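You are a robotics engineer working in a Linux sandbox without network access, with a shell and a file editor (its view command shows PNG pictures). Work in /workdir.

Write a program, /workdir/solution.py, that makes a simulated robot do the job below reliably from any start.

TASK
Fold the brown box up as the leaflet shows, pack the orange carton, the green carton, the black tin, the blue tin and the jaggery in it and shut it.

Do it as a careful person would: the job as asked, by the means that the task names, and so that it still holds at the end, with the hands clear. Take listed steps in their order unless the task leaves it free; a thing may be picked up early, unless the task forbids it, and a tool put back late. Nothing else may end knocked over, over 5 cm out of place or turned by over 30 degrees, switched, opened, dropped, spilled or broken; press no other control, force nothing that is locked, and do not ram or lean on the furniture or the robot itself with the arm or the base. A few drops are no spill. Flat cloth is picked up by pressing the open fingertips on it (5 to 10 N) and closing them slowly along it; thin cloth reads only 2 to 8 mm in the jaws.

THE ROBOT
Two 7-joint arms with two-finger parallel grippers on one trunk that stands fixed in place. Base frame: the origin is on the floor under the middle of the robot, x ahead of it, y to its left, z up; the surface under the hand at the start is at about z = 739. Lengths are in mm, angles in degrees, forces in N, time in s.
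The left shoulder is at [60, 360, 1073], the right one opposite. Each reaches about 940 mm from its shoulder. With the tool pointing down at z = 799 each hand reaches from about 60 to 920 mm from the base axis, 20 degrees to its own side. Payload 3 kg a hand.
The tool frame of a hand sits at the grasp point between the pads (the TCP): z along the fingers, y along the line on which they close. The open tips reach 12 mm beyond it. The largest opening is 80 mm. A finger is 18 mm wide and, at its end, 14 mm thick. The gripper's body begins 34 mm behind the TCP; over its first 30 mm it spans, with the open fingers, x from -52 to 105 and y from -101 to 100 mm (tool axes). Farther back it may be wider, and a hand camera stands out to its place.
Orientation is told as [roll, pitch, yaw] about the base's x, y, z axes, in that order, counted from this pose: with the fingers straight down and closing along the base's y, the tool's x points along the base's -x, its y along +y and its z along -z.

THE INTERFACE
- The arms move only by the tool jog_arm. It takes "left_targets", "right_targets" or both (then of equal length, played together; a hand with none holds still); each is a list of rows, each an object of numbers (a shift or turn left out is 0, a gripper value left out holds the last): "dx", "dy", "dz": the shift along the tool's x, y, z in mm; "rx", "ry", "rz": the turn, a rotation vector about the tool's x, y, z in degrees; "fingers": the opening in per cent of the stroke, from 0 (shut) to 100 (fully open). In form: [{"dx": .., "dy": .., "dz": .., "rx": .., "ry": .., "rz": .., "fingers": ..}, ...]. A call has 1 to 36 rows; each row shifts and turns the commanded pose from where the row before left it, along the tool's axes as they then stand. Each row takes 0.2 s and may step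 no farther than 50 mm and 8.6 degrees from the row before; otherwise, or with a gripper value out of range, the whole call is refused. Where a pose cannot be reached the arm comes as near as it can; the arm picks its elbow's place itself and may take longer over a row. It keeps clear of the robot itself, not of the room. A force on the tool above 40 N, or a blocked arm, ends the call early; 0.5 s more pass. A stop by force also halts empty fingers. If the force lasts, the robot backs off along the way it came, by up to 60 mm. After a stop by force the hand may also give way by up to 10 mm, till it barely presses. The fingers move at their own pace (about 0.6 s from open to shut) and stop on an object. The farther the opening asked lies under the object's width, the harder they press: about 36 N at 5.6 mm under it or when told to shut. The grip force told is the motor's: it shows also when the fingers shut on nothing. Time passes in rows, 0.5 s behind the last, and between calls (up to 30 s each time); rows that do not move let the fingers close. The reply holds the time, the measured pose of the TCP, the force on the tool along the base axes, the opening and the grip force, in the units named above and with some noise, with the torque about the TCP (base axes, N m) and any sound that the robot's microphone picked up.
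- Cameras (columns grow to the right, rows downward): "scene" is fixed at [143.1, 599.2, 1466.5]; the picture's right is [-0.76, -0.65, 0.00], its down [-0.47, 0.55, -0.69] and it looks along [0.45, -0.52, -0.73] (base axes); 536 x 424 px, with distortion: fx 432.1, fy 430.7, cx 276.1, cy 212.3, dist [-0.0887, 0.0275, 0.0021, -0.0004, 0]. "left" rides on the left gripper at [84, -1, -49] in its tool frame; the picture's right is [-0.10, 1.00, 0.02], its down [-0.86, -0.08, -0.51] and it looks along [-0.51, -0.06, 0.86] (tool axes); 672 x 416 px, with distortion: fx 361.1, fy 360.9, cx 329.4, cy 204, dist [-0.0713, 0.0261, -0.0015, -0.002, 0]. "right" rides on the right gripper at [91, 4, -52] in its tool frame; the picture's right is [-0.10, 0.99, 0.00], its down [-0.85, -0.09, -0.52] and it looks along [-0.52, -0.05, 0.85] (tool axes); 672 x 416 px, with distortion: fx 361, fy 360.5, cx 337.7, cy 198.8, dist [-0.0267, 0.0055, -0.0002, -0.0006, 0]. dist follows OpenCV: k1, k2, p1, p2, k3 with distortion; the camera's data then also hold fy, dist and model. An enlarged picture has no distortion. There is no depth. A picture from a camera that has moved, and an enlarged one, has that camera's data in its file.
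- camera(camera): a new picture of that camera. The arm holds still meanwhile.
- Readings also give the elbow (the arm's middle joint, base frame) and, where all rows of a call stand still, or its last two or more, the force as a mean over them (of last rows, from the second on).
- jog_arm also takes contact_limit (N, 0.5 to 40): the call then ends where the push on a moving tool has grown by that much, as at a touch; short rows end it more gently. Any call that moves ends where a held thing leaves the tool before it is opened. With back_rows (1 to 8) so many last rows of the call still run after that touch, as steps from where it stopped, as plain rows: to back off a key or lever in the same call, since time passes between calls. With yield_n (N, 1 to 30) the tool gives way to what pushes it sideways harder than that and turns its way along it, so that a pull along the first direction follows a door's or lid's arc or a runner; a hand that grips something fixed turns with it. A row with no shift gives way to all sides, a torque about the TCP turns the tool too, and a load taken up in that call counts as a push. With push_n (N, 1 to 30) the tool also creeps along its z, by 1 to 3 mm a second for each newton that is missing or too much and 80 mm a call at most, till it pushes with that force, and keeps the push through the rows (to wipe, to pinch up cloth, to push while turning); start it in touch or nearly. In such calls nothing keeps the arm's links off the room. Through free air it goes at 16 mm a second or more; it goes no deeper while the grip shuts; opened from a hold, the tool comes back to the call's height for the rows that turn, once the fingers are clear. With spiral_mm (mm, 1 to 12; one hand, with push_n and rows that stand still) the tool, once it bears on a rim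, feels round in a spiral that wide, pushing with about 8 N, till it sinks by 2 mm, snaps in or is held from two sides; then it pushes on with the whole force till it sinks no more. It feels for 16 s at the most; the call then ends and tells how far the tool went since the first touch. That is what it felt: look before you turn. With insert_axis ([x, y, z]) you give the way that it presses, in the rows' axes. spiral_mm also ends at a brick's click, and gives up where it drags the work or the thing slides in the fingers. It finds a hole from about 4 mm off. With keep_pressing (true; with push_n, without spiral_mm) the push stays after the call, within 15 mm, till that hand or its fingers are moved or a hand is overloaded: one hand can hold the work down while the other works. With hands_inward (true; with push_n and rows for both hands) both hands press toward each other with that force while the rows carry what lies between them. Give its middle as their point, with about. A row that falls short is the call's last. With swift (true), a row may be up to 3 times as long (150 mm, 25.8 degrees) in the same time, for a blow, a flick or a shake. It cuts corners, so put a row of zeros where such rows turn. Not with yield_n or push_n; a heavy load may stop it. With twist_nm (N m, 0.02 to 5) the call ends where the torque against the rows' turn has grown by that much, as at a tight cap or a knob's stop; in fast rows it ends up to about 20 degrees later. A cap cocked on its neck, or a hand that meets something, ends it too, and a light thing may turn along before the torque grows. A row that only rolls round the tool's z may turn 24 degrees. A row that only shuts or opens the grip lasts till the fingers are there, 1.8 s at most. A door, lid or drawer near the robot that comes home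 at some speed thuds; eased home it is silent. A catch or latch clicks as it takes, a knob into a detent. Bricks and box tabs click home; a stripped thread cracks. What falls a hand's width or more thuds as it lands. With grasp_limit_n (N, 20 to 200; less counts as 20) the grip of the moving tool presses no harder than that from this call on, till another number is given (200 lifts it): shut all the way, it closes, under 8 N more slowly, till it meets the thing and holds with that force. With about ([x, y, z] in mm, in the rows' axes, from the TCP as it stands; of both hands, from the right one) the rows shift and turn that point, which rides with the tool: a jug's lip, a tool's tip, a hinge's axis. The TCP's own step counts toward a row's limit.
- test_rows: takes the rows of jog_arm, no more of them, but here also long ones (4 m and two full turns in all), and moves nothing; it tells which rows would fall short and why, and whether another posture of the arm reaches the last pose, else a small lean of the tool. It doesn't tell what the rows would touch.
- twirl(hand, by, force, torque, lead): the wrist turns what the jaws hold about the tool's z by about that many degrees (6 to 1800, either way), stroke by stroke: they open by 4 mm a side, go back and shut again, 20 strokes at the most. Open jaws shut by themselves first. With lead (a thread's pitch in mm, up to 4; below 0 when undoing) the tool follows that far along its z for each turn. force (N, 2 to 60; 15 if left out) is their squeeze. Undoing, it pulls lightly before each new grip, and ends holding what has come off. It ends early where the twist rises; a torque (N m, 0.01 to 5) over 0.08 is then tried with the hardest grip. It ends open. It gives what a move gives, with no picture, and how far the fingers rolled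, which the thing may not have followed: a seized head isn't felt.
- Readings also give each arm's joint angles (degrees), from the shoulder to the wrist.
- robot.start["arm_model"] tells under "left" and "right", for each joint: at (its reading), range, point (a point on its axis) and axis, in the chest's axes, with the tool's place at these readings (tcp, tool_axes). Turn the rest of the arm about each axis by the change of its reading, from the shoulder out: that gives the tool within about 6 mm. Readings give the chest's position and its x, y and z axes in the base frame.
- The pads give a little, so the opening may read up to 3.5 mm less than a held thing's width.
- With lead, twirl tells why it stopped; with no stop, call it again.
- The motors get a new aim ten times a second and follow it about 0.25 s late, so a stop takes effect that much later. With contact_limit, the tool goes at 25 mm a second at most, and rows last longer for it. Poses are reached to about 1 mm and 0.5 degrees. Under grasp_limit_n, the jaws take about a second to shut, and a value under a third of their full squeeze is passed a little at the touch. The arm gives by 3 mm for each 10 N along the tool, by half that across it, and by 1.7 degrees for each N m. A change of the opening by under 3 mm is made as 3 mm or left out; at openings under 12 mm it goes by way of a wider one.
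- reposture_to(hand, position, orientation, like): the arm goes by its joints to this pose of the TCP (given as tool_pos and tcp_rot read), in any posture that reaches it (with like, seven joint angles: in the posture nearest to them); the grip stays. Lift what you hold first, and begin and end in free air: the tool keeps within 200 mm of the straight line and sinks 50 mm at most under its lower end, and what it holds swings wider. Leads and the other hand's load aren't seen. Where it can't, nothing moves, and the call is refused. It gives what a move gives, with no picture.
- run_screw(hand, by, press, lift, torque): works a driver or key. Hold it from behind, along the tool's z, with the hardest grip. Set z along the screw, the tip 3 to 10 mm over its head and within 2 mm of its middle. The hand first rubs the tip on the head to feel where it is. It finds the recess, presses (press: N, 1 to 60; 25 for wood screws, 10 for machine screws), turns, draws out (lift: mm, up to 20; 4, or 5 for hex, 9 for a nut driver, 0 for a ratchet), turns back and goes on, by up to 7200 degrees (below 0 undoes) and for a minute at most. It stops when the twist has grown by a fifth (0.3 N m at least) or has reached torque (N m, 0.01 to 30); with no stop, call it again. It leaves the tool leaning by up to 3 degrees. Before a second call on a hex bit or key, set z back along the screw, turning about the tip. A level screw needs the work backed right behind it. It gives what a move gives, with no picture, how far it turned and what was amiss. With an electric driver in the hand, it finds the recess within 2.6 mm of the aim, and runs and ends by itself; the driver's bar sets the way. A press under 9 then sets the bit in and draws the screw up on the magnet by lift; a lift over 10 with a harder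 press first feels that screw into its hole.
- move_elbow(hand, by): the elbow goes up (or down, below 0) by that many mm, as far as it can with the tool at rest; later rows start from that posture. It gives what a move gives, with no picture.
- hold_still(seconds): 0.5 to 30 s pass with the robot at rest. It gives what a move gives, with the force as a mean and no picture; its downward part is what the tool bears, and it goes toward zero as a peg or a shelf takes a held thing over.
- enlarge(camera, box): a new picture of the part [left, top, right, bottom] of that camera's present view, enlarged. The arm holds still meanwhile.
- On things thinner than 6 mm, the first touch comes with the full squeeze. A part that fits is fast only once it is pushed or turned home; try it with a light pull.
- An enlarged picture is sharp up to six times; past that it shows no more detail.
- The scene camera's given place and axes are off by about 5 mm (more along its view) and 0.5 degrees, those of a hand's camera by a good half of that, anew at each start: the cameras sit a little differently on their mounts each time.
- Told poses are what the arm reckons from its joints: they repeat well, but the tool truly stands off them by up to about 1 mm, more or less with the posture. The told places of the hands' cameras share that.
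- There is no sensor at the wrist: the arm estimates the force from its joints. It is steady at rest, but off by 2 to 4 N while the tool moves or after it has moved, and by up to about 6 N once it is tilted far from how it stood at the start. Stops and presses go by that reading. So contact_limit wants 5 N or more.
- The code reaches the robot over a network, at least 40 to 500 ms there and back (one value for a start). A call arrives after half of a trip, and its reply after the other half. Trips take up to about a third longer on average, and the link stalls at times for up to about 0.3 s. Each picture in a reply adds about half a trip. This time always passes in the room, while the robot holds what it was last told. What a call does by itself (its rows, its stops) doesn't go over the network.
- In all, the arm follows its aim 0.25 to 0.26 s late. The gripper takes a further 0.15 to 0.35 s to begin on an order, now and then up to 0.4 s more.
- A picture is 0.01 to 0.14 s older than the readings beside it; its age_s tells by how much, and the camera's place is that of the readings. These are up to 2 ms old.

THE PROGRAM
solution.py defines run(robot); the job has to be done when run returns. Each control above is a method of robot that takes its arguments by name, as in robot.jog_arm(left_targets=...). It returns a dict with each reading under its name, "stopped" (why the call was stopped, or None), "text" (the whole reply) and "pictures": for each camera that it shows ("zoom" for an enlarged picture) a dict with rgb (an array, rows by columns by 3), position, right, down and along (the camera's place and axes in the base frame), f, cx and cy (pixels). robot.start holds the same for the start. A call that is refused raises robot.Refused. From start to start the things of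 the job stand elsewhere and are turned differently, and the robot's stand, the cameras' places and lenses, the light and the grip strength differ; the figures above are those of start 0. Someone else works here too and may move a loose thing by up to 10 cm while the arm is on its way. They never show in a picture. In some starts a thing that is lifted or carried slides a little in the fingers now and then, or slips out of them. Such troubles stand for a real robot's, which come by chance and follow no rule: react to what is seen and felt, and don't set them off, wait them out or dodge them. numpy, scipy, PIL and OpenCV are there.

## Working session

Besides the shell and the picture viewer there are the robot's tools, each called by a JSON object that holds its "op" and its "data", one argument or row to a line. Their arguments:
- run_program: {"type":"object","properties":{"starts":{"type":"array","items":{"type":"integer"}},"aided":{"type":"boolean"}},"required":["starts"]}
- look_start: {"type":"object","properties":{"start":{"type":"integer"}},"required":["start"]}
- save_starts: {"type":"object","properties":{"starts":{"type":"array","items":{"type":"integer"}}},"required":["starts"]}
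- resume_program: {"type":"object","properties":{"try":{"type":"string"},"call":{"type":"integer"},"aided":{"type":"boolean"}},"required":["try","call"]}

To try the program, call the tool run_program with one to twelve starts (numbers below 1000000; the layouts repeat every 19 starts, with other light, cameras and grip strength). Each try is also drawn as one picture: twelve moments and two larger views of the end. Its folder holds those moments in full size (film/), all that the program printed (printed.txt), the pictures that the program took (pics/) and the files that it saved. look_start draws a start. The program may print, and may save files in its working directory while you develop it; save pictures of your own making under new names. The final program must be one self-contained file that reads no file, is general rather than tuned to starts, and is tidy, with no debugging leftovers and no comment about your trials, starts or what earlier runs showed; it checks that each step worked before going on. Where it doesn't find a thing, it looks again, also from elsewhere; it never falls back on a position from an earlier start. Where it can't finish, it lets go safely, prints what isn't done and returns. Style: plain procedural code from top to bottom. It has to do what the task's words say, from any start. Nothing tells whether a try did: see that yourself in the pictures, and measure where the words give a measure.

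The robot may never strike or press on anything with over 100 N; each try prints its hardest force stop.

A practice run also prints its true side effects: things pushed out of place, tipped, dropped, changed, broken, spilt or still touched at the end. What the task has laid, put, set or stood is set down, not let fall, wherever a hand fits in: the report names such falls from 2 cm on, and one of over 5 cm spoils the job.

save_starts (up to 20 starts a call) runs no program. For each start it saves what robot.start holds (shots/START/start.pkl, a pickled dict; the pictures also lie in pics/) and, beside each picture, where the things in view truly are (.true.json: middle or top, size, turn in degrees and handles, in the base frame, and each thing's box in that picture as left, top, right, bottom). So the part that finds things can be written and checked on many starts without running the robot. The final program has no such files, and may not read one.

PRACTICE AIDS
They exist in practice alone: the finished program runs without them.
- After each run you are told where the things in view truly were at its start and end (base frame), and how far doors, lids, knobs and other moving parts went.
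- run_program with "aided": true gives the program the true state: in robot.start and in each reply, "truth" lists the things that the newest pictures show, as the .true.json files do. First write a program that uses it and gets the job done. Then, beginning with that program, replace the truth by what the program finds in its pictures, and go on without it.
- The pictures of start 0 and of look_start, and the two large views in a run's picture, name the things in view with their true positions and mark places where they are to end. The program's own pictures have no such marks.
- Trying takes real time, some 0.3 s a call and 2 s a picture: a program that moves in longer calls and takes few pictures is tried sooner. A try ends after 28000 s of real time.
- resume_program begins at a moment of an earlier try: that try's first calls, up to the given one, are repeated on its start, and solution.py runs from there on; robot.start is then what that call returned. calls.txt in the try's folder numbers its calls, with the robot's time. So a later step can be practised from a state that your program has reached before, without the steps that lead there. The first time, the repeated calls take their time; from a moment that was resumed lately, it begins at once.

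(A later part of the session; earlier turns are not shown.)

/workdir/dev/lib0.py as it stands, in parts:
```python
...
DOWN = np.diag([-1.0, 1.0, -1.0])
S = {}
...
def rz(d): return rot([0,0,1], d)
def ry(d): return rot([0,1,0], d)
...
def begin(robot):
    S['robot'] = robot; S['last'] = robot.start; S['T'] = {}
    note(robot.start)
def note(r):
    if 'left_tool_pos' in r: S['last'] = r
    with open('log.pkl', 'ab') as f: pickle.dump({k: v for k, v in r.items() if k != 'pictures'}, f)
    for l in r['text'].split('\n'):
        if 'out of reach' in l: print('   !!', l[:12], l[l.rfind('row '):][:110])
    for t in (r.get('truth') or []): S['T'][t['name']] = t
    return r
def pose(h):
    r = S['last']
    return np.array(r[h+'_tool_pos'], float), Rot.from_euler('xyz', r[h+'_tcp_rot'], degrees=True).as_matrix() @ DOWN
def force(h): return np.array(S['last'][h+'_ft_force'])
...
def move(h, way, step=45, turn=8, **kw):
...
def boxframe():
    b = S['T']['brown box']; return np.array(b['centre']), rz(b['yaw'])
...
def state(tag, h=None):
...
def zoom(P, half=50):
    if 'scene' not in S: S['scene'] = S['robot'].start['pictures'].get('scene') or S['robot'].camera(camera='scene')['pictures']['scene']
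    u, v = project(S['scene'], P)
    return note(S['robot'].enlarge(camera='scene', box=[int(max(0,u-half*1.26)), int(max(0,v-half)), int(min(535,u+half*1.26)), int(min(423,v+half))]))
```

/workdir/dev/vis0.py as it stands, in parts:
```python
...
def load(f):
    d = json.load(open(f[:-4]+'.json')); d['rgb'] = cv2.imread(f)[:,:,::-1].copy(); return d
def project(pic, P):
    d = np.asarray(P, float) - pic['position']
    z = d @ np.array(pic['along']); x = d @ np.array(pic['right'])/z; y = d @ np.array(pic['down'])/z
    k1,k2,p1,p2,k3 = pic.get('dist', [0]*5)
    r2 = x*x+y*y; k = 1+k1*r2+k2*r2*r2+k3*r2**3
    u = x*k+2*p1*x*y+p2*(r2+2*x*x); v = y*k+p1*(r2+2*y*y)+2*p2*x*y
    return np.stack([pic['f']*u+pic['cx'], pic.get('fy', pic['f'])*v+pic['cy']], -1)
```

{"op": "run_program", "data": {
  "starts": [16],
  "aided": true
}}

```text
start 16: the program ran to its end; ended at 15 s after 9 calls; force stops 0; side effects: remedy box is still touched; picture: runs/021_start16/film.png
truly, at the start (base frame, mm): brown box middle [518.0, 111.0, 740.0], turned -86.0 degrees; orange carton middle [744.0, -231.0, 756.0], turned 180.0 degrees; brown box inside top [520.0, 111.0, 742.0], turned -86.0 degrees; green carton middle [721.0, -153.0, 756.0], turned 133.0 degrees; black tin middle [598.0, -153.0, 756.0], turned 74.0 degrees; blue tin middle [646.0, -273.0, 756.0], turned 70.0 degrees; jaggery middle [525.0, -240.0, 757.0], turned -138.0 degrees; yellow towel middle [407.0, -579.0, 759.0], its own corners [[430.0, -688.0, 739.0], [479.0, -633.0, 753.0], [352.0, -453.0, 739.0], [437.0, -653.0, 782.0]], 18% lying open; remedy board middle [633.0, -220.0, 742.0], turned -79.0 degrees; brown box front wall middle [414.0, 103.0, 740.0], turned to -0.0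 degrees (shut 90.0, open 0.0); brown box back wall middle [622.0, 118.0, 740.0], turned to -0.0 degrees (shut 90.0, open 0.0); brown box right side middle [527.0, -5.0, 740.0], turned to 0.0 degrees (shut 90.0, open 0.0); brown box left side middle [510.0, 227.0, 740.0], turned to 0.0 degrees (shut 90.0, open 0.0); brown box wall top middle [386.0, 101.0, 740.0], turned to -0.0 degrees (shut 90.0, open 0.0); brown box right front ear middle [422.0, -13.0, 740.0], turned to -0.0 degrees (shut 90.0, open 0.0); brown box left front ear middle [405.0, 220.0, 740.0], turned to -0.0 degrees (shut 90.0, open 0.0)
truly, at the end (base frame, mm): brown box middle [519.0, 110.0, 740.0], turned -86.0 degrees; orange carton middle [744.0, -231.0, 756.0], turned 180.0 degrees; brown box inside top [521.0, 110.0, 742.0], turned -86.0 degrees; green carton middle [721.0, -153.0, 756.0], turned 133.0 degrees; black tin middle [598.0, -153.0, 756.0], turned 74.0 degrees; brown box left side middle [511.0, 226.0, 740.0], turned to 0.1 degrees (shut 90.0, open 0.0); brown box right side middle [528.0, -7.0, 740.0], turned to 0.0 degrees (shut 90.0, open 0.0); brown box left front ear middle [406.0, 218.0, 740.0], turned to 0.0 degrees (shut 90.0, open 0.0); brown box left back ear middle [614.0, 234.0, 740.0], turned to 0.0 degrees (shut 90.0, open 0.0); brown box back wall middle [623.0, 117.0, 740.0], turned to 0.0 degrees (shut 90.0, open 0.0); brown box front wall middle [415.0, 102.0, 740.0], turned to 0.0 degrees (shut 90.0, open 0.0); brown box right back ear middle [631.0, 1.0, 740.0], turned to 0.0 degrees (shut 90.0, open 0.0); brown box right front ear middle [423.0, -14.0, 740.0], turned to 0.0 degrees (shut 90.0, open 0.0); brown box wall top middle [387.0, 100.0, 740.0],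 turned to -0.0 degrees (shut 90.0, open 0.0); brown box inner wall middle [359.0, 98.0, 740.0], turned to -0.0 degrees (shut 90.0, open 0.0); brown box lid middle [722.0, 125.0, 740.0], turned to -0.0 degrees (shut 90.0, open 0.0)
truly, parts that move: brown box front wall turns from 90 (shut) to 0 (open) degrees: -0 at the start, -0 to -0 on the way, 0 at the end; brown box back wall turns from 90 (shut) to 0 (open) degrees: -0 at the start, -0 to -0 on the way, 0 at the end; brown box right side turns from 90 (shut) to 0 (open) degrees: 0 at the start, 0 to 0 on the way, 0 at the end; brown box left side turns from 90 (shut) to 0 (open) degrees: 0 at the start, 0 to 7.2 on the way, 0.1 at the end; brown box wall top turns from 90 (shut) to 0 (open) degrees: -0 at the start, -0 to -0 on the way, -0 at the end; brown box right front ear turns from 90 (shut) to 0 (open) degrees: -0 at the start, -0 to -0 on the way, 0 at the end; brown box left front ear turns from 90 (shut) to 0 (open) degrees: -0 at the start, -0 to -0 on the way, 0 at the end; brown box left back ear turns from 90 (shut) to 0 (open) degrees: 0 at the start, 0 to 0 on the way, 0 at the end
hold         t=7 r p=[44.7 -0.1 17.9] F=[ 0.7 -4.3 14.5] g=59.7/0 box[518, 111, 740] y-86 t0
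pre [-139.6   -0.2   -0.1] [-6.8 -0.2  0.3] LS 0.0 [519.0, 110.0, 740.0] 
a4 [-139.1   -0.3    3.3] [-7.6  0.4 -0.9] LS 3.7 [519.0, 110.0, 740.0] 
a8 [-138.8    0.1    6.1] [-9.6 -0.6 -1.7] LS 7.2 [519.0, 110.0, 740.0] 
a12 [-135.    -0.2    9.7] [-1.  -1.3 -0.5] LS 0.1 [519.0, 110.0, 740.0]
```

```bash
cd /workdir; cat > dev/e7.py <<'EOF'
def ang(n): return S['T']['brown box '+n]['now']
def run(robot):
    begin(robot)
    c, B = boxframe(); c[2] -= 1.5; S['c'], S['B'] = c, B
    W = lambda x, y, z: c + B @ [x, y, z]
    h = 'left'
    R, g, off = B @ ry(-1) @ rz(90) @ DOWN, 75, ry(-1) @ [37.5, 0, 12.2] + [0, 0, 1.0]
    R, g, off = B @ ry(-2.5) @ rz(90) @ DOWN, 75, ry(-2.5) @ [37.5, 0, 12.2] + [0, 0, 0.6]
    RR, offr = B @ ry(1.5) @ rz(90) @ DOWN, ry(1.5) @ [-37.5, 0, 12.2] + [0, 0, 1.0]
    A = lambda x, z: (W(x, 0, z) + B @ offr, RR, 75)
    move(h, [(W(-110, 0, 100), R, 75)])
    move('right', [A(200, 150), A(146, 50), A(146, 8)])
    move('right', [A(146, 1), A(141.5, 1), A(141.5, -3.5)], step=2); state('hold', 'right')
    zoom(W(-120, 0, 20), 55)
    def P(a, r, dz=0): return (W(-91.5-r*np.cos(np.radians(a)), 0, r*np.sin(np.radians(a))+dz) + B @ off, R, g)
    def pr(tag):
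        print(tag, (pose(h)[0]-c)@B-off, force(h)@B, 'LS %.1f' % ang('left side'), S['T']['brown box']['centre'], S['last']['stopped'] or '')
    for pre in (3, 6, 10, 14):
        move(h, [P(0, 55, 8)])
        move(h, [P(0, 53), P(0, 50.2-pre)], step=2); pr('pre')
        out = []
        for a in list(np.arange(1.5, 16, 1.5)) + [18, 22, 26, 30, 40, 50]:
            move(h, [(P(a, 50.2)[0] + B @ [pre, 0, 0], R)], step=2)
            z = ((pose(h)[0]-c)@B-off)[2]; F = force(h)@B
            out.append('%.1f/%.1f(%.0f,%.1f)' % (z, 50.2*np.sin(np.radians(ang('left side'))), F[0], F[2]))
            if a > 4 and ang('left side') < a/4: break
        print(' '.join(out))
        if a == 50: break
    zoom(W(-120, 0, 20), 55)
EOF
cat dev/lib0.py dev/e7.py > solution.py
```

```text
(no output)
```

{"op": "run_program", "data": {
  "starts": [16],
  "aided": true
}}

```text
start 16: the program ran to its end; ended at 43 s after 40 calls; force stops 0; side effects: remedy box right side is still touched; remedy box left side is still touched; picture: runs/022_start16/film.png
truly, at the start (base frame, mm): brown box middle [518.0, 111.0, 740.0], turned -86.0 degrees; orange carton middle [744.0, -231.0, 756.0], turned 180.0 degrees; brown box inside top [520.0, 111.0, 742.0], turned -86.0 degrees; green carton middle [721.0, -153.0, 756.0], turned 133.0 degrees; black tin middle [598.0, -153.0, 756.0], turned 74.0 degrees; blue tin middle [646.0, -273.0, 756.0], turned 70.0 degrees; jaggery middle [525.0, -240.0, 757.0], turned -138.0 degrees; yellow towel middle [407.0, -579.0, 759.0], its own corners [[430.0, -688.0, 739.0], [479.0, -633.0, 753.0], [352.0, -453.0, 739.0], [437.0, -653.0, 782.0]], 18% lying open; remedy board middle [633.0, -220.0, 742.0], turned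 -79.0 degrees; brown box front wall middle [414.0, 103.0, 740.0], turned to -0.0 degrees (shut 90.0, open 0.0); brown box back wall middle [622.0, 118.0, 740.0], turned to -0.0 degrees (shut 90.0, open 0.0); brown box right side middle [527.0, -5.0, 740.0], turned to 0.0 degrees (shut 90.0, open 0.0); brown box left side middle [510.0, 227.0, 740.0], turned to 0.0 degrees (shut 90.0, open 0.0); brown box wall top middle [386.0, 101.0, 740.0], turned to -0.0 degrees (shut 90.0, open 0.0); brown box right front ear middle [422.0, -13.0, 740.0], turned to -0.0 degrees (shut 90.0, open 0.0); brown box left front ear middle [405.0, 220.0, 740.0], turned to -0.0 degrees (shut 90.0, open 0.0)
truly, at the end (base frame, mm): brown box middle [520.0, 107.0, 743.0], turned -86.0 degrees; orange carton middle [744.0, -231.0, 756.0], turned 180.0 degrees; brown box inside top [522.0, 107.0, 745.0], turned -86.0 degrees; green carton middle [721.0, -153.0, 756.0], turned 133.0 degrees; black tin middle [598.0, -153.0, 756.0], turned 74.0 degrees; brown box right side middle [528.0, -9.0, 740.0], turned to 2.6 degrees (shut 90.0, open 0.0); brown box left side middle [512.0, 218.0, 763.0], turned to 39.0 degrees (shut 90.0, open 0.0); brown box right back ear middle [632.0, -1.0, 741.0], turned to -0.0 degrees (shut 90.0, open 0.0); brown box right front ear middle [424.0, -16.0, 741.0], turned to 0.3 degrees (shut 90.0, open 0.0); brown box left front ear middle [407.0, 210.0, 763.0], turned to -0.0 degrees (shut 90.0, open 0.0); brown box left back ear middle [616.0, 225.0, 763.0], turned to -0.1 degrees (shut 90.0, open 0.0); brown box front wall middle [416.0, 100.0, 743.0], turned to 0.4 degrees (shut 90.0, open 0.0); brown box back wall middle [624.0, 115.0, 743.0], turned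 to 0.4 degrees (shut 90.0, open 0.0); brown box wall top middle [388.0, 98.0, 743.0], turned to -0.0 degrees (shut 90.0, open 0.0); brown box inner wall middle [360.0, 96.0, 744.0], turned to -0.0 degrees (shut 90.0, open 0.0); brown box right lid wing middle [734.0, 16.0, 741.0], turned to 0.5 degrees (shut 90.0, open 0.0)
truly, parts that move: brown box front wall turns from 90 (shut) to 0 (open) degrees: -0 at the start, -0 to 0.5 on the way, 0.4 at the end; brown box back wall turns from 90 (shut) to 0 (open) degrees: -0 at the start, -0.1 to 1 on the way, 0.4 at the end; brown box right side turns from 90 (shut) to 0 (open) degrees: 0 at the start, 0 to 4.1 on the way, 2.6 at the end; brown box left side turns from 90 (shut) to 0 (open) degrees: 0 at the start, 0 to 39 on the way, 39 at the end; brown box wall top turns from 90 (shut) to 0 (open) degrees: -0 at the start, -0 to -0 on the way, -0 at the end; brown box right front ear turns from 90 (shut) to 0 (open) degrees: -0 at the start, -0 to 0.3 on the way, 0.3 at the end; brown box left front ear turns from 90 (shut) to 0 (open) degrees: -0 at the start, -0 to -0 on the way, -0 at the end; brown box left back ear turns from 90 (shut) to 0 (open) degrees: 0 at the start, -0.1 to 0 on the way, -0.1 at the end
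hold         t=8 r p=[103.7   0.1  13.8] F=[ 1.9 -1.3  7.4] g=74.9/0 box[518, 111, 740] y-86 t0
pre [-140.5   -0.3   -0.1] [-5.3  1.1 -1.6] LS -0.0 [519.0, 111.0, 740.0] 
0.5/0.7(-6,-1.2) 2.2/2.3(-4,-2.3) 3.8/3.1(-4,-1.8) 4.7/3.3(-5,-0.8) 6.5/3.6(-4,-1.8) 7.3/3.8(-5,-2.5) 8.9/4.4(-5,-0.7) 9.4/4.5(-5,-2.3) 11.0/5.0(-6,-3.1) 12.0/5.3(-6,-2.0) 14.8/5.9(-6,-3.4) 17.9/7.3(-7,-2.9) 21.2/8.7(-9,-1.2) 24.1/10.8(-12,-2.6) 31.3/3.7(-6,-3.5)
pre [-138.7   -0.3   -0.1] [-8.8  0.7 -0.9] LS 4.3 [520.0, 110.0, 740.0] 
0.7/4.3(-8,-2.2) 2.3/5.9(-9,-1.9) 3.8/7.4(-6,-1.7) 4.8/8.3(-7,-2.5) 6.1/9.9(-6,-1.9) 7.3/10.9(-7,-2.1) 8.8/11.6(-7,-1.8) 9.6/11.9(-7,-1.7) 10.9/12.9(-7,-0.6) 12.2/13.0(-6,-1.0) 15.0/15.0(-8,-1.4) 18.5/16.2(-8,-1.3) 21.3/18.6(-10,-2.1) 24.4/21.1(-9,-0.7) 31.1/27.9(-13,-3.8) 35.2/31.5(-19,-4.5)
```

```bash
cd /workdir; cat > dev/e8.py <<'EOF'
def ang(n): return S['T']['brown box '+n]['now']
def sind(a): return np.sin(np.radians(a))
def cosd(a): return np.cos(np.radians(a))
def run(robot):
    begin(robot)
    c, B = boxframe(); c[2] -= 1.5; S['c'], S['B'] = c, B
    W = lambda x, y, z: c + B @ [x, y, z]
    h = 'left'
    R0 = rz(90) @ DOWN
    def at(x, z, g, tilt, gc=None):
        # outer pad's lower edge at (x, z)
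        return (W(x, 0, z) + B @ ry(tilt) @ [g/2, 0, 12.2], B @ ry(tilt) @ R0, g if gc is None else gc)
    RR = B @ rz(180) @ DOWN
    move(h, [at(-146, 60, 70, -2.5)])
    move('right', [(W(250, 0, 200), B @ rz(135) @ DOWN, 70), (W(154, 0, 60), RR), (W(154, 0, 20), RR)])
    move('right', [(W(154, 0, 12.5), RR), (W(148, 0, 12.5), RR)], step=3); state('anchor', 'right')
    zoom(W(-120, 0, 20), 55)
    move(h, [at(-148, 8, 70, -2.5)])
    move(h, [at(-148, 1, 70, -2.5), at(-139, 1, 70, -2.5)], step=3); state('pre', h)
    def arc(a):
        z = 1+50.2*sind(a)
        return at(-91.5-50.2*cosd(a)+2.7+a*0.04, z, 70, np.degrees(np.arcsin((z-4.2)/84)))
    for a0, a1 in ((0, 12), (12, 24), (24, 36), (36, 45)):
        move(h, [arc(a) for a in np.arange(a0+3, a1+1, 3)]); state('a%d' % a1, h)
        if ang('left side') < a1/3: return
    zoom(W(-120, 0, 20), 45)
    move(h, [at(-145, 30, 70, 15), at(-150, 7, 70, 0)], step=10, turn=5); state('off', h)
    for g in (50, 35, 20, 8):
        move(h, [at(-88-g, 8, g, 0)]); state('g%d' % g, h)
    move(h, [at(-93, 8, 3, 0, 0)]); state('grip', h)
    def turn(a, r, g): return (W(-91.5-r*cosd(a), 0, 1.5+r*sind(a)), B @ ry(a-90) @ R0, g)
    move(h, [turn(90, 20, 50), turn(90, 40, 50)]); state('open', h)
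    for a in (100, 110, 120):
        move(h, [turn(90, 40, 0)]*3+[turn(a, 40, 0)], turn=4); state('turn%d' % a, h)
        move(h, [turn(a, 40, 50)]*3+[turn(90, 40, 50)]); state('open', h)
    note(robot.hold_still(seconds=30)); state('wait', h)
    zoom(W(-120, 0, 20), 45)
EOF
cat dev/lib0.py dev/e8.py > solution.py
```

```text
(no output)
```

{"op": "run_program", "data": {
  "starts": [16],
  "aided": true
}}

```text
start 16: the program ran to its end; ended at 12 s after 7 calls; force stops 0; side effects: the hand isn't clear of remedy box; picture: runs/023_start16/film.png
truly, at the start (base frame, mm): brown box middle [518.0, 111.0, 740.0], turned -86.0 degrees; orange carton middle [744.0, -231.0, 756.0], turned 180.0 degrees; brown box inside top [520.0, 111.0, 742.0], turned -86.0 degrees; green carton middle [721.0, -153.0, 756.0], turned 133.0 degrees; black tin middle [598.0, -153.0, 756.0], turned 74.0 degrees; blue tin middle [646.0, -273.0, 756.0], turned 70.0 degrees; jaggery middle [525.0, -240.0, 757.0], turned -138.0 degrees; yellow towel middle [407.0, -579.0, 759.0], its own corners [[430.0, -688.0, 739.0], [479.0, -633.0, 753.0], [352.0, -453.0, 739.0], [437.0, -653.0, 782.0]], 18% lying open; remedy board middle [633.0, -220.0, 742.0], turned -79.0 degrees; brown box front wall middle [414.0, 103.0, 740.0], turned to -0.0 degrees (shut 90.0, open 0.0); brown box back wall middle [622.0, 118.0, 740.0], turned to -0.0 degrees (shut 90.0, open 0.0); brown box right side middle [527.0, -5.0, 740.0], turned to 0.0 degrees (shut 90.0, open 0.0); brown box left side middle [510.0, 227.0, 740.0], turned to 0.0 degrees (shut 90.0, open 0.0); brown box wall top middle [386.0, 101.0, 740.0], turned to -0.0 degrees (shut 90.0, open 0.0); brown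 box right front ear middle [422.0, -13.0, 740.0], turned to -0.0 degrees (shut 90.0, open 0.0); brown box left front ear middle [405.0, 220.0, 740.0], turned to -0.0 degrees (shut 90.0, open 0.0)
truly, at the end (base frame, mm): brown box middle [519.0, 114.0, 740.0], turned -86.0 degrees; orange carton middle [744.0, -231.0, 756.0], turned 180.0 degrees; brown box inside top [520.0, 114.0, 742.0], turned -86.0 degrees; green carton middle [721.0, -153.0, 756.0], turned 133.0 degrees; black tin middle [598.0, -153.0, 756.0], turned 74.0 degrees; brown box left side middle [511.0, 230.0, 740.0], turned to 0.5 degrees (shut 90.0, open 0.0); brown box right side middle [526.0, -3.0, 740.0], turned to 0.2 degrees (shut 90.0, open 0.0); brown box left front ear middle [406.0, 223.0, 740.0], turned to -0.0 degrees (shut 90.0, open 0.0); brown box left back ear middle [614.0, 237.0, 740.0], turned to -0.0 degrees (shut 90.0, open 0.0); brown box right back ear middle [630.0, 4.0, 740.0], turned to 0.0 degrees (shut 90.0, open 0.0); brown box right front ear middle [421.0, -10.0, 740.0], turned to 0.0 degrees (shut 90.0, open 0.0); brown box front wall middle [415.0, 107.0, 740.0], turned to 0.0 degrees (shut 90.0, open 0.0); brown box back wall middle [623.0, 120.0, 740.0], turned to -0.0 degrees (shut 90.0, open 0.0); brown box wall top middle [386.0, 105.0, 740.0], turned to -0.0 degrees (shut 90.0, open 0.0); brown box inner wall middle [358.0, 103.0, 740.0], turned to -0.0 degrees (shut 90.0, open 0.0); brown box left lid wing middle [718.0, 233.0, 740.0], turned to 0.0 degrees (shut 90.0, open 0.0)
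truly, parts that move: brown box front wall turns from 90 (shut) to 0 (open) degrees: -0 at the start, -0 to -0 on the way, 0 at the end; brown box back wall turns from 90 (shut) to 0 (open) degrees: -0 at the start, -0 to -0 on the way, -0 at the end; brown box right side turns from 90 (shut) to 0 (open) degrees: 0 at the start, 0 to 0.2 on the way, 0.2 at the end; brown box left side turns from 90 (shut) to 0 (open) degrees: 0 at the start, 0 to 0.5 on the way, 0.5 at the end; brown box wall top turns from 90 (shut) to 0 (open) degrees: -0 at the start, -0 to -0 on the way, -0 at the end; brown box right front ear turns from 90 (shut) to 0 (open) degrees: -0 at the start, -0 to -0 on the way, 0 at the end; brown box left front ear turns from 90 (shut) to 0 (open) degrees: -0 at the start, -0 to -0 on the way, -0 at the end; brown box left back ear turns from 90 (shut) to 0 (open) degrees: 0 at the start, 0 to 0 on the way, -0 at the end
anchor       t=7 r p=[148.    0.6  12.5] F=[ 0.7 -0.2 -0.2] g=69.9/0 box[519, 113, 740] y-86 t0
pre          t=10 l p=[-106.1   -0.6   14.7] F=[-7.8 -0.3 -0.3] g=70.7/2 box[518, 111, 740] y-86 t0
a12          t=12 l p=[-101.    -0.4   20.8] F=[-1.5  1.   0.3] g=69.9/0 box[519, 114, 740] y-86 t0
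```

```bash
cd /workdir && ls && ls dev && cat dev/lib0.py && cat dev/e7.py && cat dev/e8.py
```

```text
dev
mont.py
pics
runs
shots
solution.py
start0
e1.py
e2.py
e3.py
e4.py
e5.py
e6.py
e7.py
e8.py
kin.py
lib0.py
vis0.py
import numpy as np, cv2, pickle
from scipy.spatial.transform import Rotation as Rot
np.set_printoptions(precision=1, suppress=True, linewidth=200)
DOWN = np.diag([-1.0, 1.0, -1.0])
S = {}
def rot(axis, deg):
    a = np.array(axis, float)
    return Rot.from_rotvec(a/np.linalg.norm(a)*np.radians(deg)).as_matrix()
def rz(d): return rot([0,0,1], d)
def ry(d): return rot([0,1,0], d)
def rx(d): return rot([1,0,0], d)
def begin(robot):
    S['robot'] = robot; S['last'] = robot.start; S['T'] = {}
    note(robot.start)
def note(r):
    if 'left_tool_pos' in r: S['last'] = r
    with open('log.pkl', 'ab') as f: pickle.dump({k: v for k, v in r.items() if k != 'pictures'}, f)
    for l in r['text'].split('\n'):
        if 'out of reach' in l: print('   !!', l[:12], l[l.rfind('row '):][:110])
    for t in (r.get('truth') or []): S['T'][t['name']] = t
    return r
def pose(h):
    r = S['last']
    return np.array(r[h+'_tool_pos'], float), Rot.from_euler('xyz', r[h+'_tcp_rot'], degrees=True).as_matrix() @ DOWN
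def force(h): return np.array(S['last'][h+'_ft_force'])
def rows_to(p, R, way, step=45, turn=8):
    rows = []
    for w in way:
        q, Q = np.array(w[0], float), w[1]
        g = w[2] if len(w) > 2 else None
        v = Rot.from_matrix(R.T @ Q).as_rotvec()
        n = max(1, int(np.ceil(np.linalg.norm(q-p)/step)), int(np.ceil(np.degrees(np.linalg.norm(v))/turn)))
        for i in range(n):
            d = R.T @ (q-p)/n
            row = dict(zip(('dx','dy','dz','rx','ry','rz'), map(float, np.r_[d, np.degrees(v)/n])))
            if g is not None: row['fingers'] = float(g/0.8)
            rows.append(row)
            R = R @ Rot.from_rotvec(v/n).as_matrix()
        p = q
    return rows
def aim(h):
    if h not in S: S[h] = pose(h)
    return S[h]
def move(h, way, step=45, turn=8, **kw):
    p, R = aim(h)
    rows = rows_to(p, R, way, step, turn)
    S[h] = (np.array(way[-1][0], float), way[-1][1])
    for i in range(0, len(rows), 36):
        r = note(S['robot'].jog_arm(**{h+'_targets': rows[i:i+36]}, **kw))
        if r['stopped']:
            S[h] = pose(h)
            break
    return r
def go(h, p, R, g=None, **kw): return move(h, [(p, R, g)], **kw)
def still(h, n=2, g=None, **kw):
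    row = {'dx': 0.0}
    if g is not None: row['fingers'] = g/0.8
    return note(S['robot'].jog_arm(**{h+'_targets': [row]*n}, **kw))
def boxframe():
    b = S['T']['brown box']; return np.array(b['centre']), rz(b['yaw'])
SHORT = {'right side':'RS','left side':'LS','front wall':'FW','back wall':'BW','wall top':'WT','lid':'LID','lid flap':'FL','right front ear':'RFE','left front ear':'LFE','right back ear':'RBE','left back ear':'LBE','right lid wing':'RW','left lid wing':'LW'}
def state(tag, h=None):
    r = S['last']; s = '%-12s t=%.0f' % (tag, r['clock'])
    for k in ([h] if h else []):
        p, R = pose(k)
        if 'c' in S: s += ' %s p=%s F=%s g=%.1f/%.0f' % (k[0], (p-S['c'])@S['B'], force(k)@S['B'], r[k+'_opening'], r[k+'_finger_force'])
    for t in (r.get('truth') or []):
        n = t['name']
        if n == 'brown box': s += ' box%s y%.0f t%.0f' % ([int(v) for v in t['centre']], t['yaw'], t['tilt'])
        elif 'now' in t and abs(t['now']) > 0.5: s += ' %s=%.0f' % (SHORT.get(n[10:], n[10:]), t['now'])
    if r['stopped']: s += ' STOP:' + str(r['stopped'])[:70]
    print(s)
def project(pic, P):
    d = np.asarray(P, float) - pic['position']
    z = d @ np.array(pic['along']); x = d @ np.array(pic['right'])/z; y = d @ np.array(pic['down'])/z
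    k1,k2,p1,p2,k3 = pic.get('dist', [0]*5)
    r2 = x*x+y*y; k = 1+k1*r2+k2*r2*r2+k3*r2**3
    u = x*k+2*p1*x*y+p2*(r2+2*x*x); v = y*k+p1*(r2+2*y*y)+2*p2*x*y
    return np.stack([pic['f']*u+pic['cx'], pic.get('fy', pic['f'])*v+pic['cy']], -1)
def zoom(P, half=50):
    if 'scene' not in S: S['scene'] = S['robot'].start['pictures'].get('scene') or S['robot'].camera(camera='scene')['pictures']['scene']
    u, v = project(S['scene'], P)
    return note(S['robot'].enlarge(camera='scene', box=[int(max(0,u-half*1.26)), int(max(0,v-half)), int(min(535,u+half*1.26)), int(min(423,v+half))]))
def ang(n): return S['T']['brown box '+n]['now']
def run(robot):
    begin(robot)
    c, B = boxframe(); c[2] -= 1.5; S['c'], S['B'] = c, B
    W = lambda x, y, z: c + B @ [x, y, z]
    h = 'left'
    R, g, off = B @ ry(-1) @ rz(90) @ DOWN, 75, ry(-1) @ [37.5, 0, 12.2] + [0, 0, 1.0]
    R, g, off = B @ ry(-2.5) @ rz(90) @ DOWN, 75, ry(-2.5) @ [37.5, 0, 12.2] + [0, 0, 0.6]
    RR, offr = B @ ry(1.5) @ rz(90) @ DOWN, ry(1.5) @ [-37.5, 0, 12.2] + [0, 0, 1.0]
    A = lambda x, z: (W(x, 0, z) + B @ offr, RR, 75)
    move(h, [(W(-110, 0, 100), R, 75)])
    move('right', [A(200, 150), A(146, 50), A(146, 8)])
    move('right', [A(146, 1), A(141.5, 1), A(141.5, -3.5)], step=2); state('hold', 'right')
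    zoom(W(-120, 0, 20), 55)
    def P(a, r, dz=0): return (W(-91.5-r*np.cos(np.radians(a)), 0, r*np.sin(np.radians(a))+dz) + B @ off, R, g)
    def pr(tag):
        print(tag, (pose(h)[0]-c)@B-off, force(h)@B, 'LS %.1f' % ang('left side'), S['T']['brown box']['centre'], S['last']['stopped'] or '')
    for pre in (3, 6, 10, 14):
        move(h, [P(0, 55, 8)])
        move(h, [P(0, 53), P(0, 50.2-pre)], step=2); pr('pre')
        out = []
        for a in list(np.arange(1.5, 16, 1.5)) + [18, 22, 26, 30, 40, 50]:
            move(h, [(P(a, 50.2)[0] + B @ [pre, 0, 0], R)], step=2)
            z = ((pose(h)[0]-c)@B-off)[2]; F = force(h)@B
            out.append('%.1f/%.1f(%.0f,%.1f)' % (z, 50.2*np.sin(np.radians(ang('left side'))), F[0], F[2]))
            if a > 4 and ang('left side') < a/4: break
        print(' '.join(out))
        if a == 50: break
    zoom(W(-120, 0, 20), 55)
def ang(n): return S['T']['brown box '+n]['now']
def sind(a): return np.sin(np.radians(a))
def cosd(a): return np.cos(np.radians(a))
def run(robot):
    begin(robot)
    c, B = boxframe(); c[2] -= 1.5; S['c'], S['B'] = c, B
    W = lambda x, y, z: c + B @ [x, y, z]
    h = 'left'
    R0 = rz(90) @ DOWN
    def at(x, z, g, tilt, gc=None):
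        # outer pad's lower edge at (x, z)
        return (W(x, 0, z) + B @ ry(tilt) @ [g/2, 0, 12.2], B @ ry(tilt) @ R0, g if gc is None else gc)
    RR = B @ rz(180) @ DOWN
    move(h, [at(-146, 60, 70, -2.5)])
    move('right', [(W(250, 0, 200), B @ rz(135) @ DOWN, 70), (W(154, 0, 60), RR), (W(154, 0, 20), RR)])
    move('right', [(W(154, 0, 12.5), RR), (W(148, 0, 12.5), RR)], step=3); state('anchor', 'right')
    zoom(W(-120, 0, 20), 55)
    move(h, [at(-148, 8, 70, -2.5)])
    move(h, [at(-148, 1, 70, -2.5), at(-139, 1, 70, -2.5)], step=3); state('pre', h)
    def arc(a):
        z = 1+50.2*sind(a)
        return at(-91.5-50.2*cosd(a)+2.7+a*0.04, z, 70, np.degrees(np.arcsin((z-4.2)/84)))
    for a0, a1 in ((0, 12), (12, 24), (24, 36), (36, 45)):
        move(h, [arc(a) for a in np.arange(a0+3, a1+1, 3)]); state('a%d' % a1, h)
        if ang('left side') < a1/3: return
    zoom(W(-120, 0, 20), 45)
    move(h, [at(-145, 30, 70, 15), at(-150, 7, 70, 0)], step=10, turn=5); state('off', h)
    for g in (50, 35, 20, 8):
        move(h, [at(-88-g, 8, g, 0)]); state('g%d' % g, h)
    move(h, [at(-93, 8, 3, 0, 0)]); state('grip', h)
    def turn(a, r, g): return (W(-91.5-r*cosd(a), 0, 1.5+r*sind(a)), B @ ry(a-90) @ R0, g)
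    move(h, [turn(90, 20, 50), turn(90, 40, 50)]); state('open', h)
    for a in (100, 110, 120):
        move(h, [turn(90, 40, 0)]*3+[turn(a, 40, 0)], turn=4); state('turn%d' % a, h)
        move(h, [turn(a, 40, 50)]*3+[turn(90, 40, 50)]); state('open', h)
    note(robot.hold_still(seconds=30)); state('wait', h)
    zoom(W(-120, 0, 20), 45)
```

View /workdir/shots/16/pics/000_scene.png

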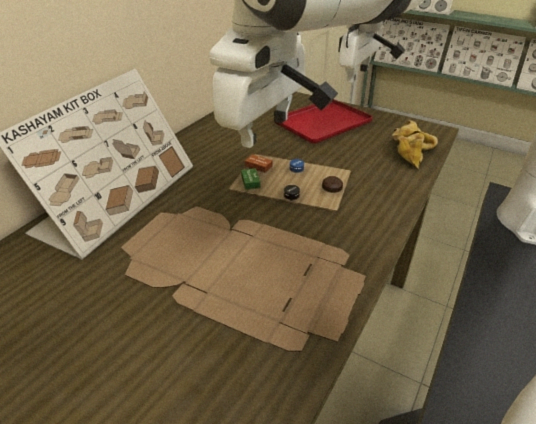

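```bash
cd /workdir && cat dev/vis0.py && cat > dev/top.py <<'EOF'
import sys, json, numpy as np, cv2
sys.path.insert(0,'dev')
from vis0 import *
def top(s, res=2.5):
    pic = load('shots/%d/pics/000_scene.png'%s)
    T = json.load(open('shots/%d/pics/000_scene.true.json'%s))
    T = T if isinstance(T, list) else T.get('things', T)
    b = [t for t in T if t['name']=='brown box'][0]
    z = b['centre'][2]-1.5
    xs = np.arange(1100, 0, -res); ys = np.arange(700, -500, -res)
    P = np.stack(np.broadcast_arrays(xs[:,None], ys[None,:], z), -1)
    uv = project(pic, P).astype(np.float32)
    im = cv2.remap(pic['rgb'], uv[...,0], uv[...,1], cv2.INTER_LINEAR)
    im = np.ascontiguousarray(im[...,::-1])
    for x in range(200, 1100, 200): cv2.line(im, (0,int((1100-x)/res)), (8,int((1100-x)/res)), (0,255,255)); cv2.putText(im, str(x), (10,int((1100-x)/res)+4), 0, 0.35, (0,255,255))
    for y in range(-400, 700, 200): cv2.line(im, (int((700-y)/res),im.shape[0]-8), (int((700-y)/res),im.shape[0]), (0,255,255)); cv2.putText(im, str(y), (int((700-y)/res)-10,im.shape[0]-10), 0, 0.35, (0,255,255))
    cv2.putText(im, str(s), (5,20), 0, 0.7, (255,255,255), 2)
    return im
if __name__ == '__main__':
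    ims = [top(s, 3.5) for s in range(19)] ; ims.append(ims[0]*0)
    cv2.imwrite('pics/tops.png', np.vstack([np.hstack(ims[i:i+5]) for i in range(0,20,5)]))
    cv2.imwrite('pics/top16.png', top(16, 2))
EOF
python3 dev/top.py
```

```text
import numpy as np, cv2, json
def load(f):
    d = json.load(open(f[:-4]+'.json')); d['rgb'] = cv2.imread(f)[:,:,::-1].copy(); return d
def project(pic, P):
    d = np.asarray(P, float) - pic['position']
    z = d @ np.array(pic['along']); x = d @ np.array(pic['right'])/z; y = d @ np.array(pic['down'])/z
    k1,k2,p1,p2,k3 = pic.get('dist', [0]*5)
    r2 = x*x+y*y; k = 1+k1*r2+k2*r2*r2+k3*r2**3
    u = x*k+2*p1*x*y+p2*(r2+2*x*x); v = y*k+p1*(r2+2*y*y)+2*p2*x*y
    return np.stack([pic['f']*u+pic['cx'], pic.get('fy', pic['f'])*v+pic['cy']], -1)
```

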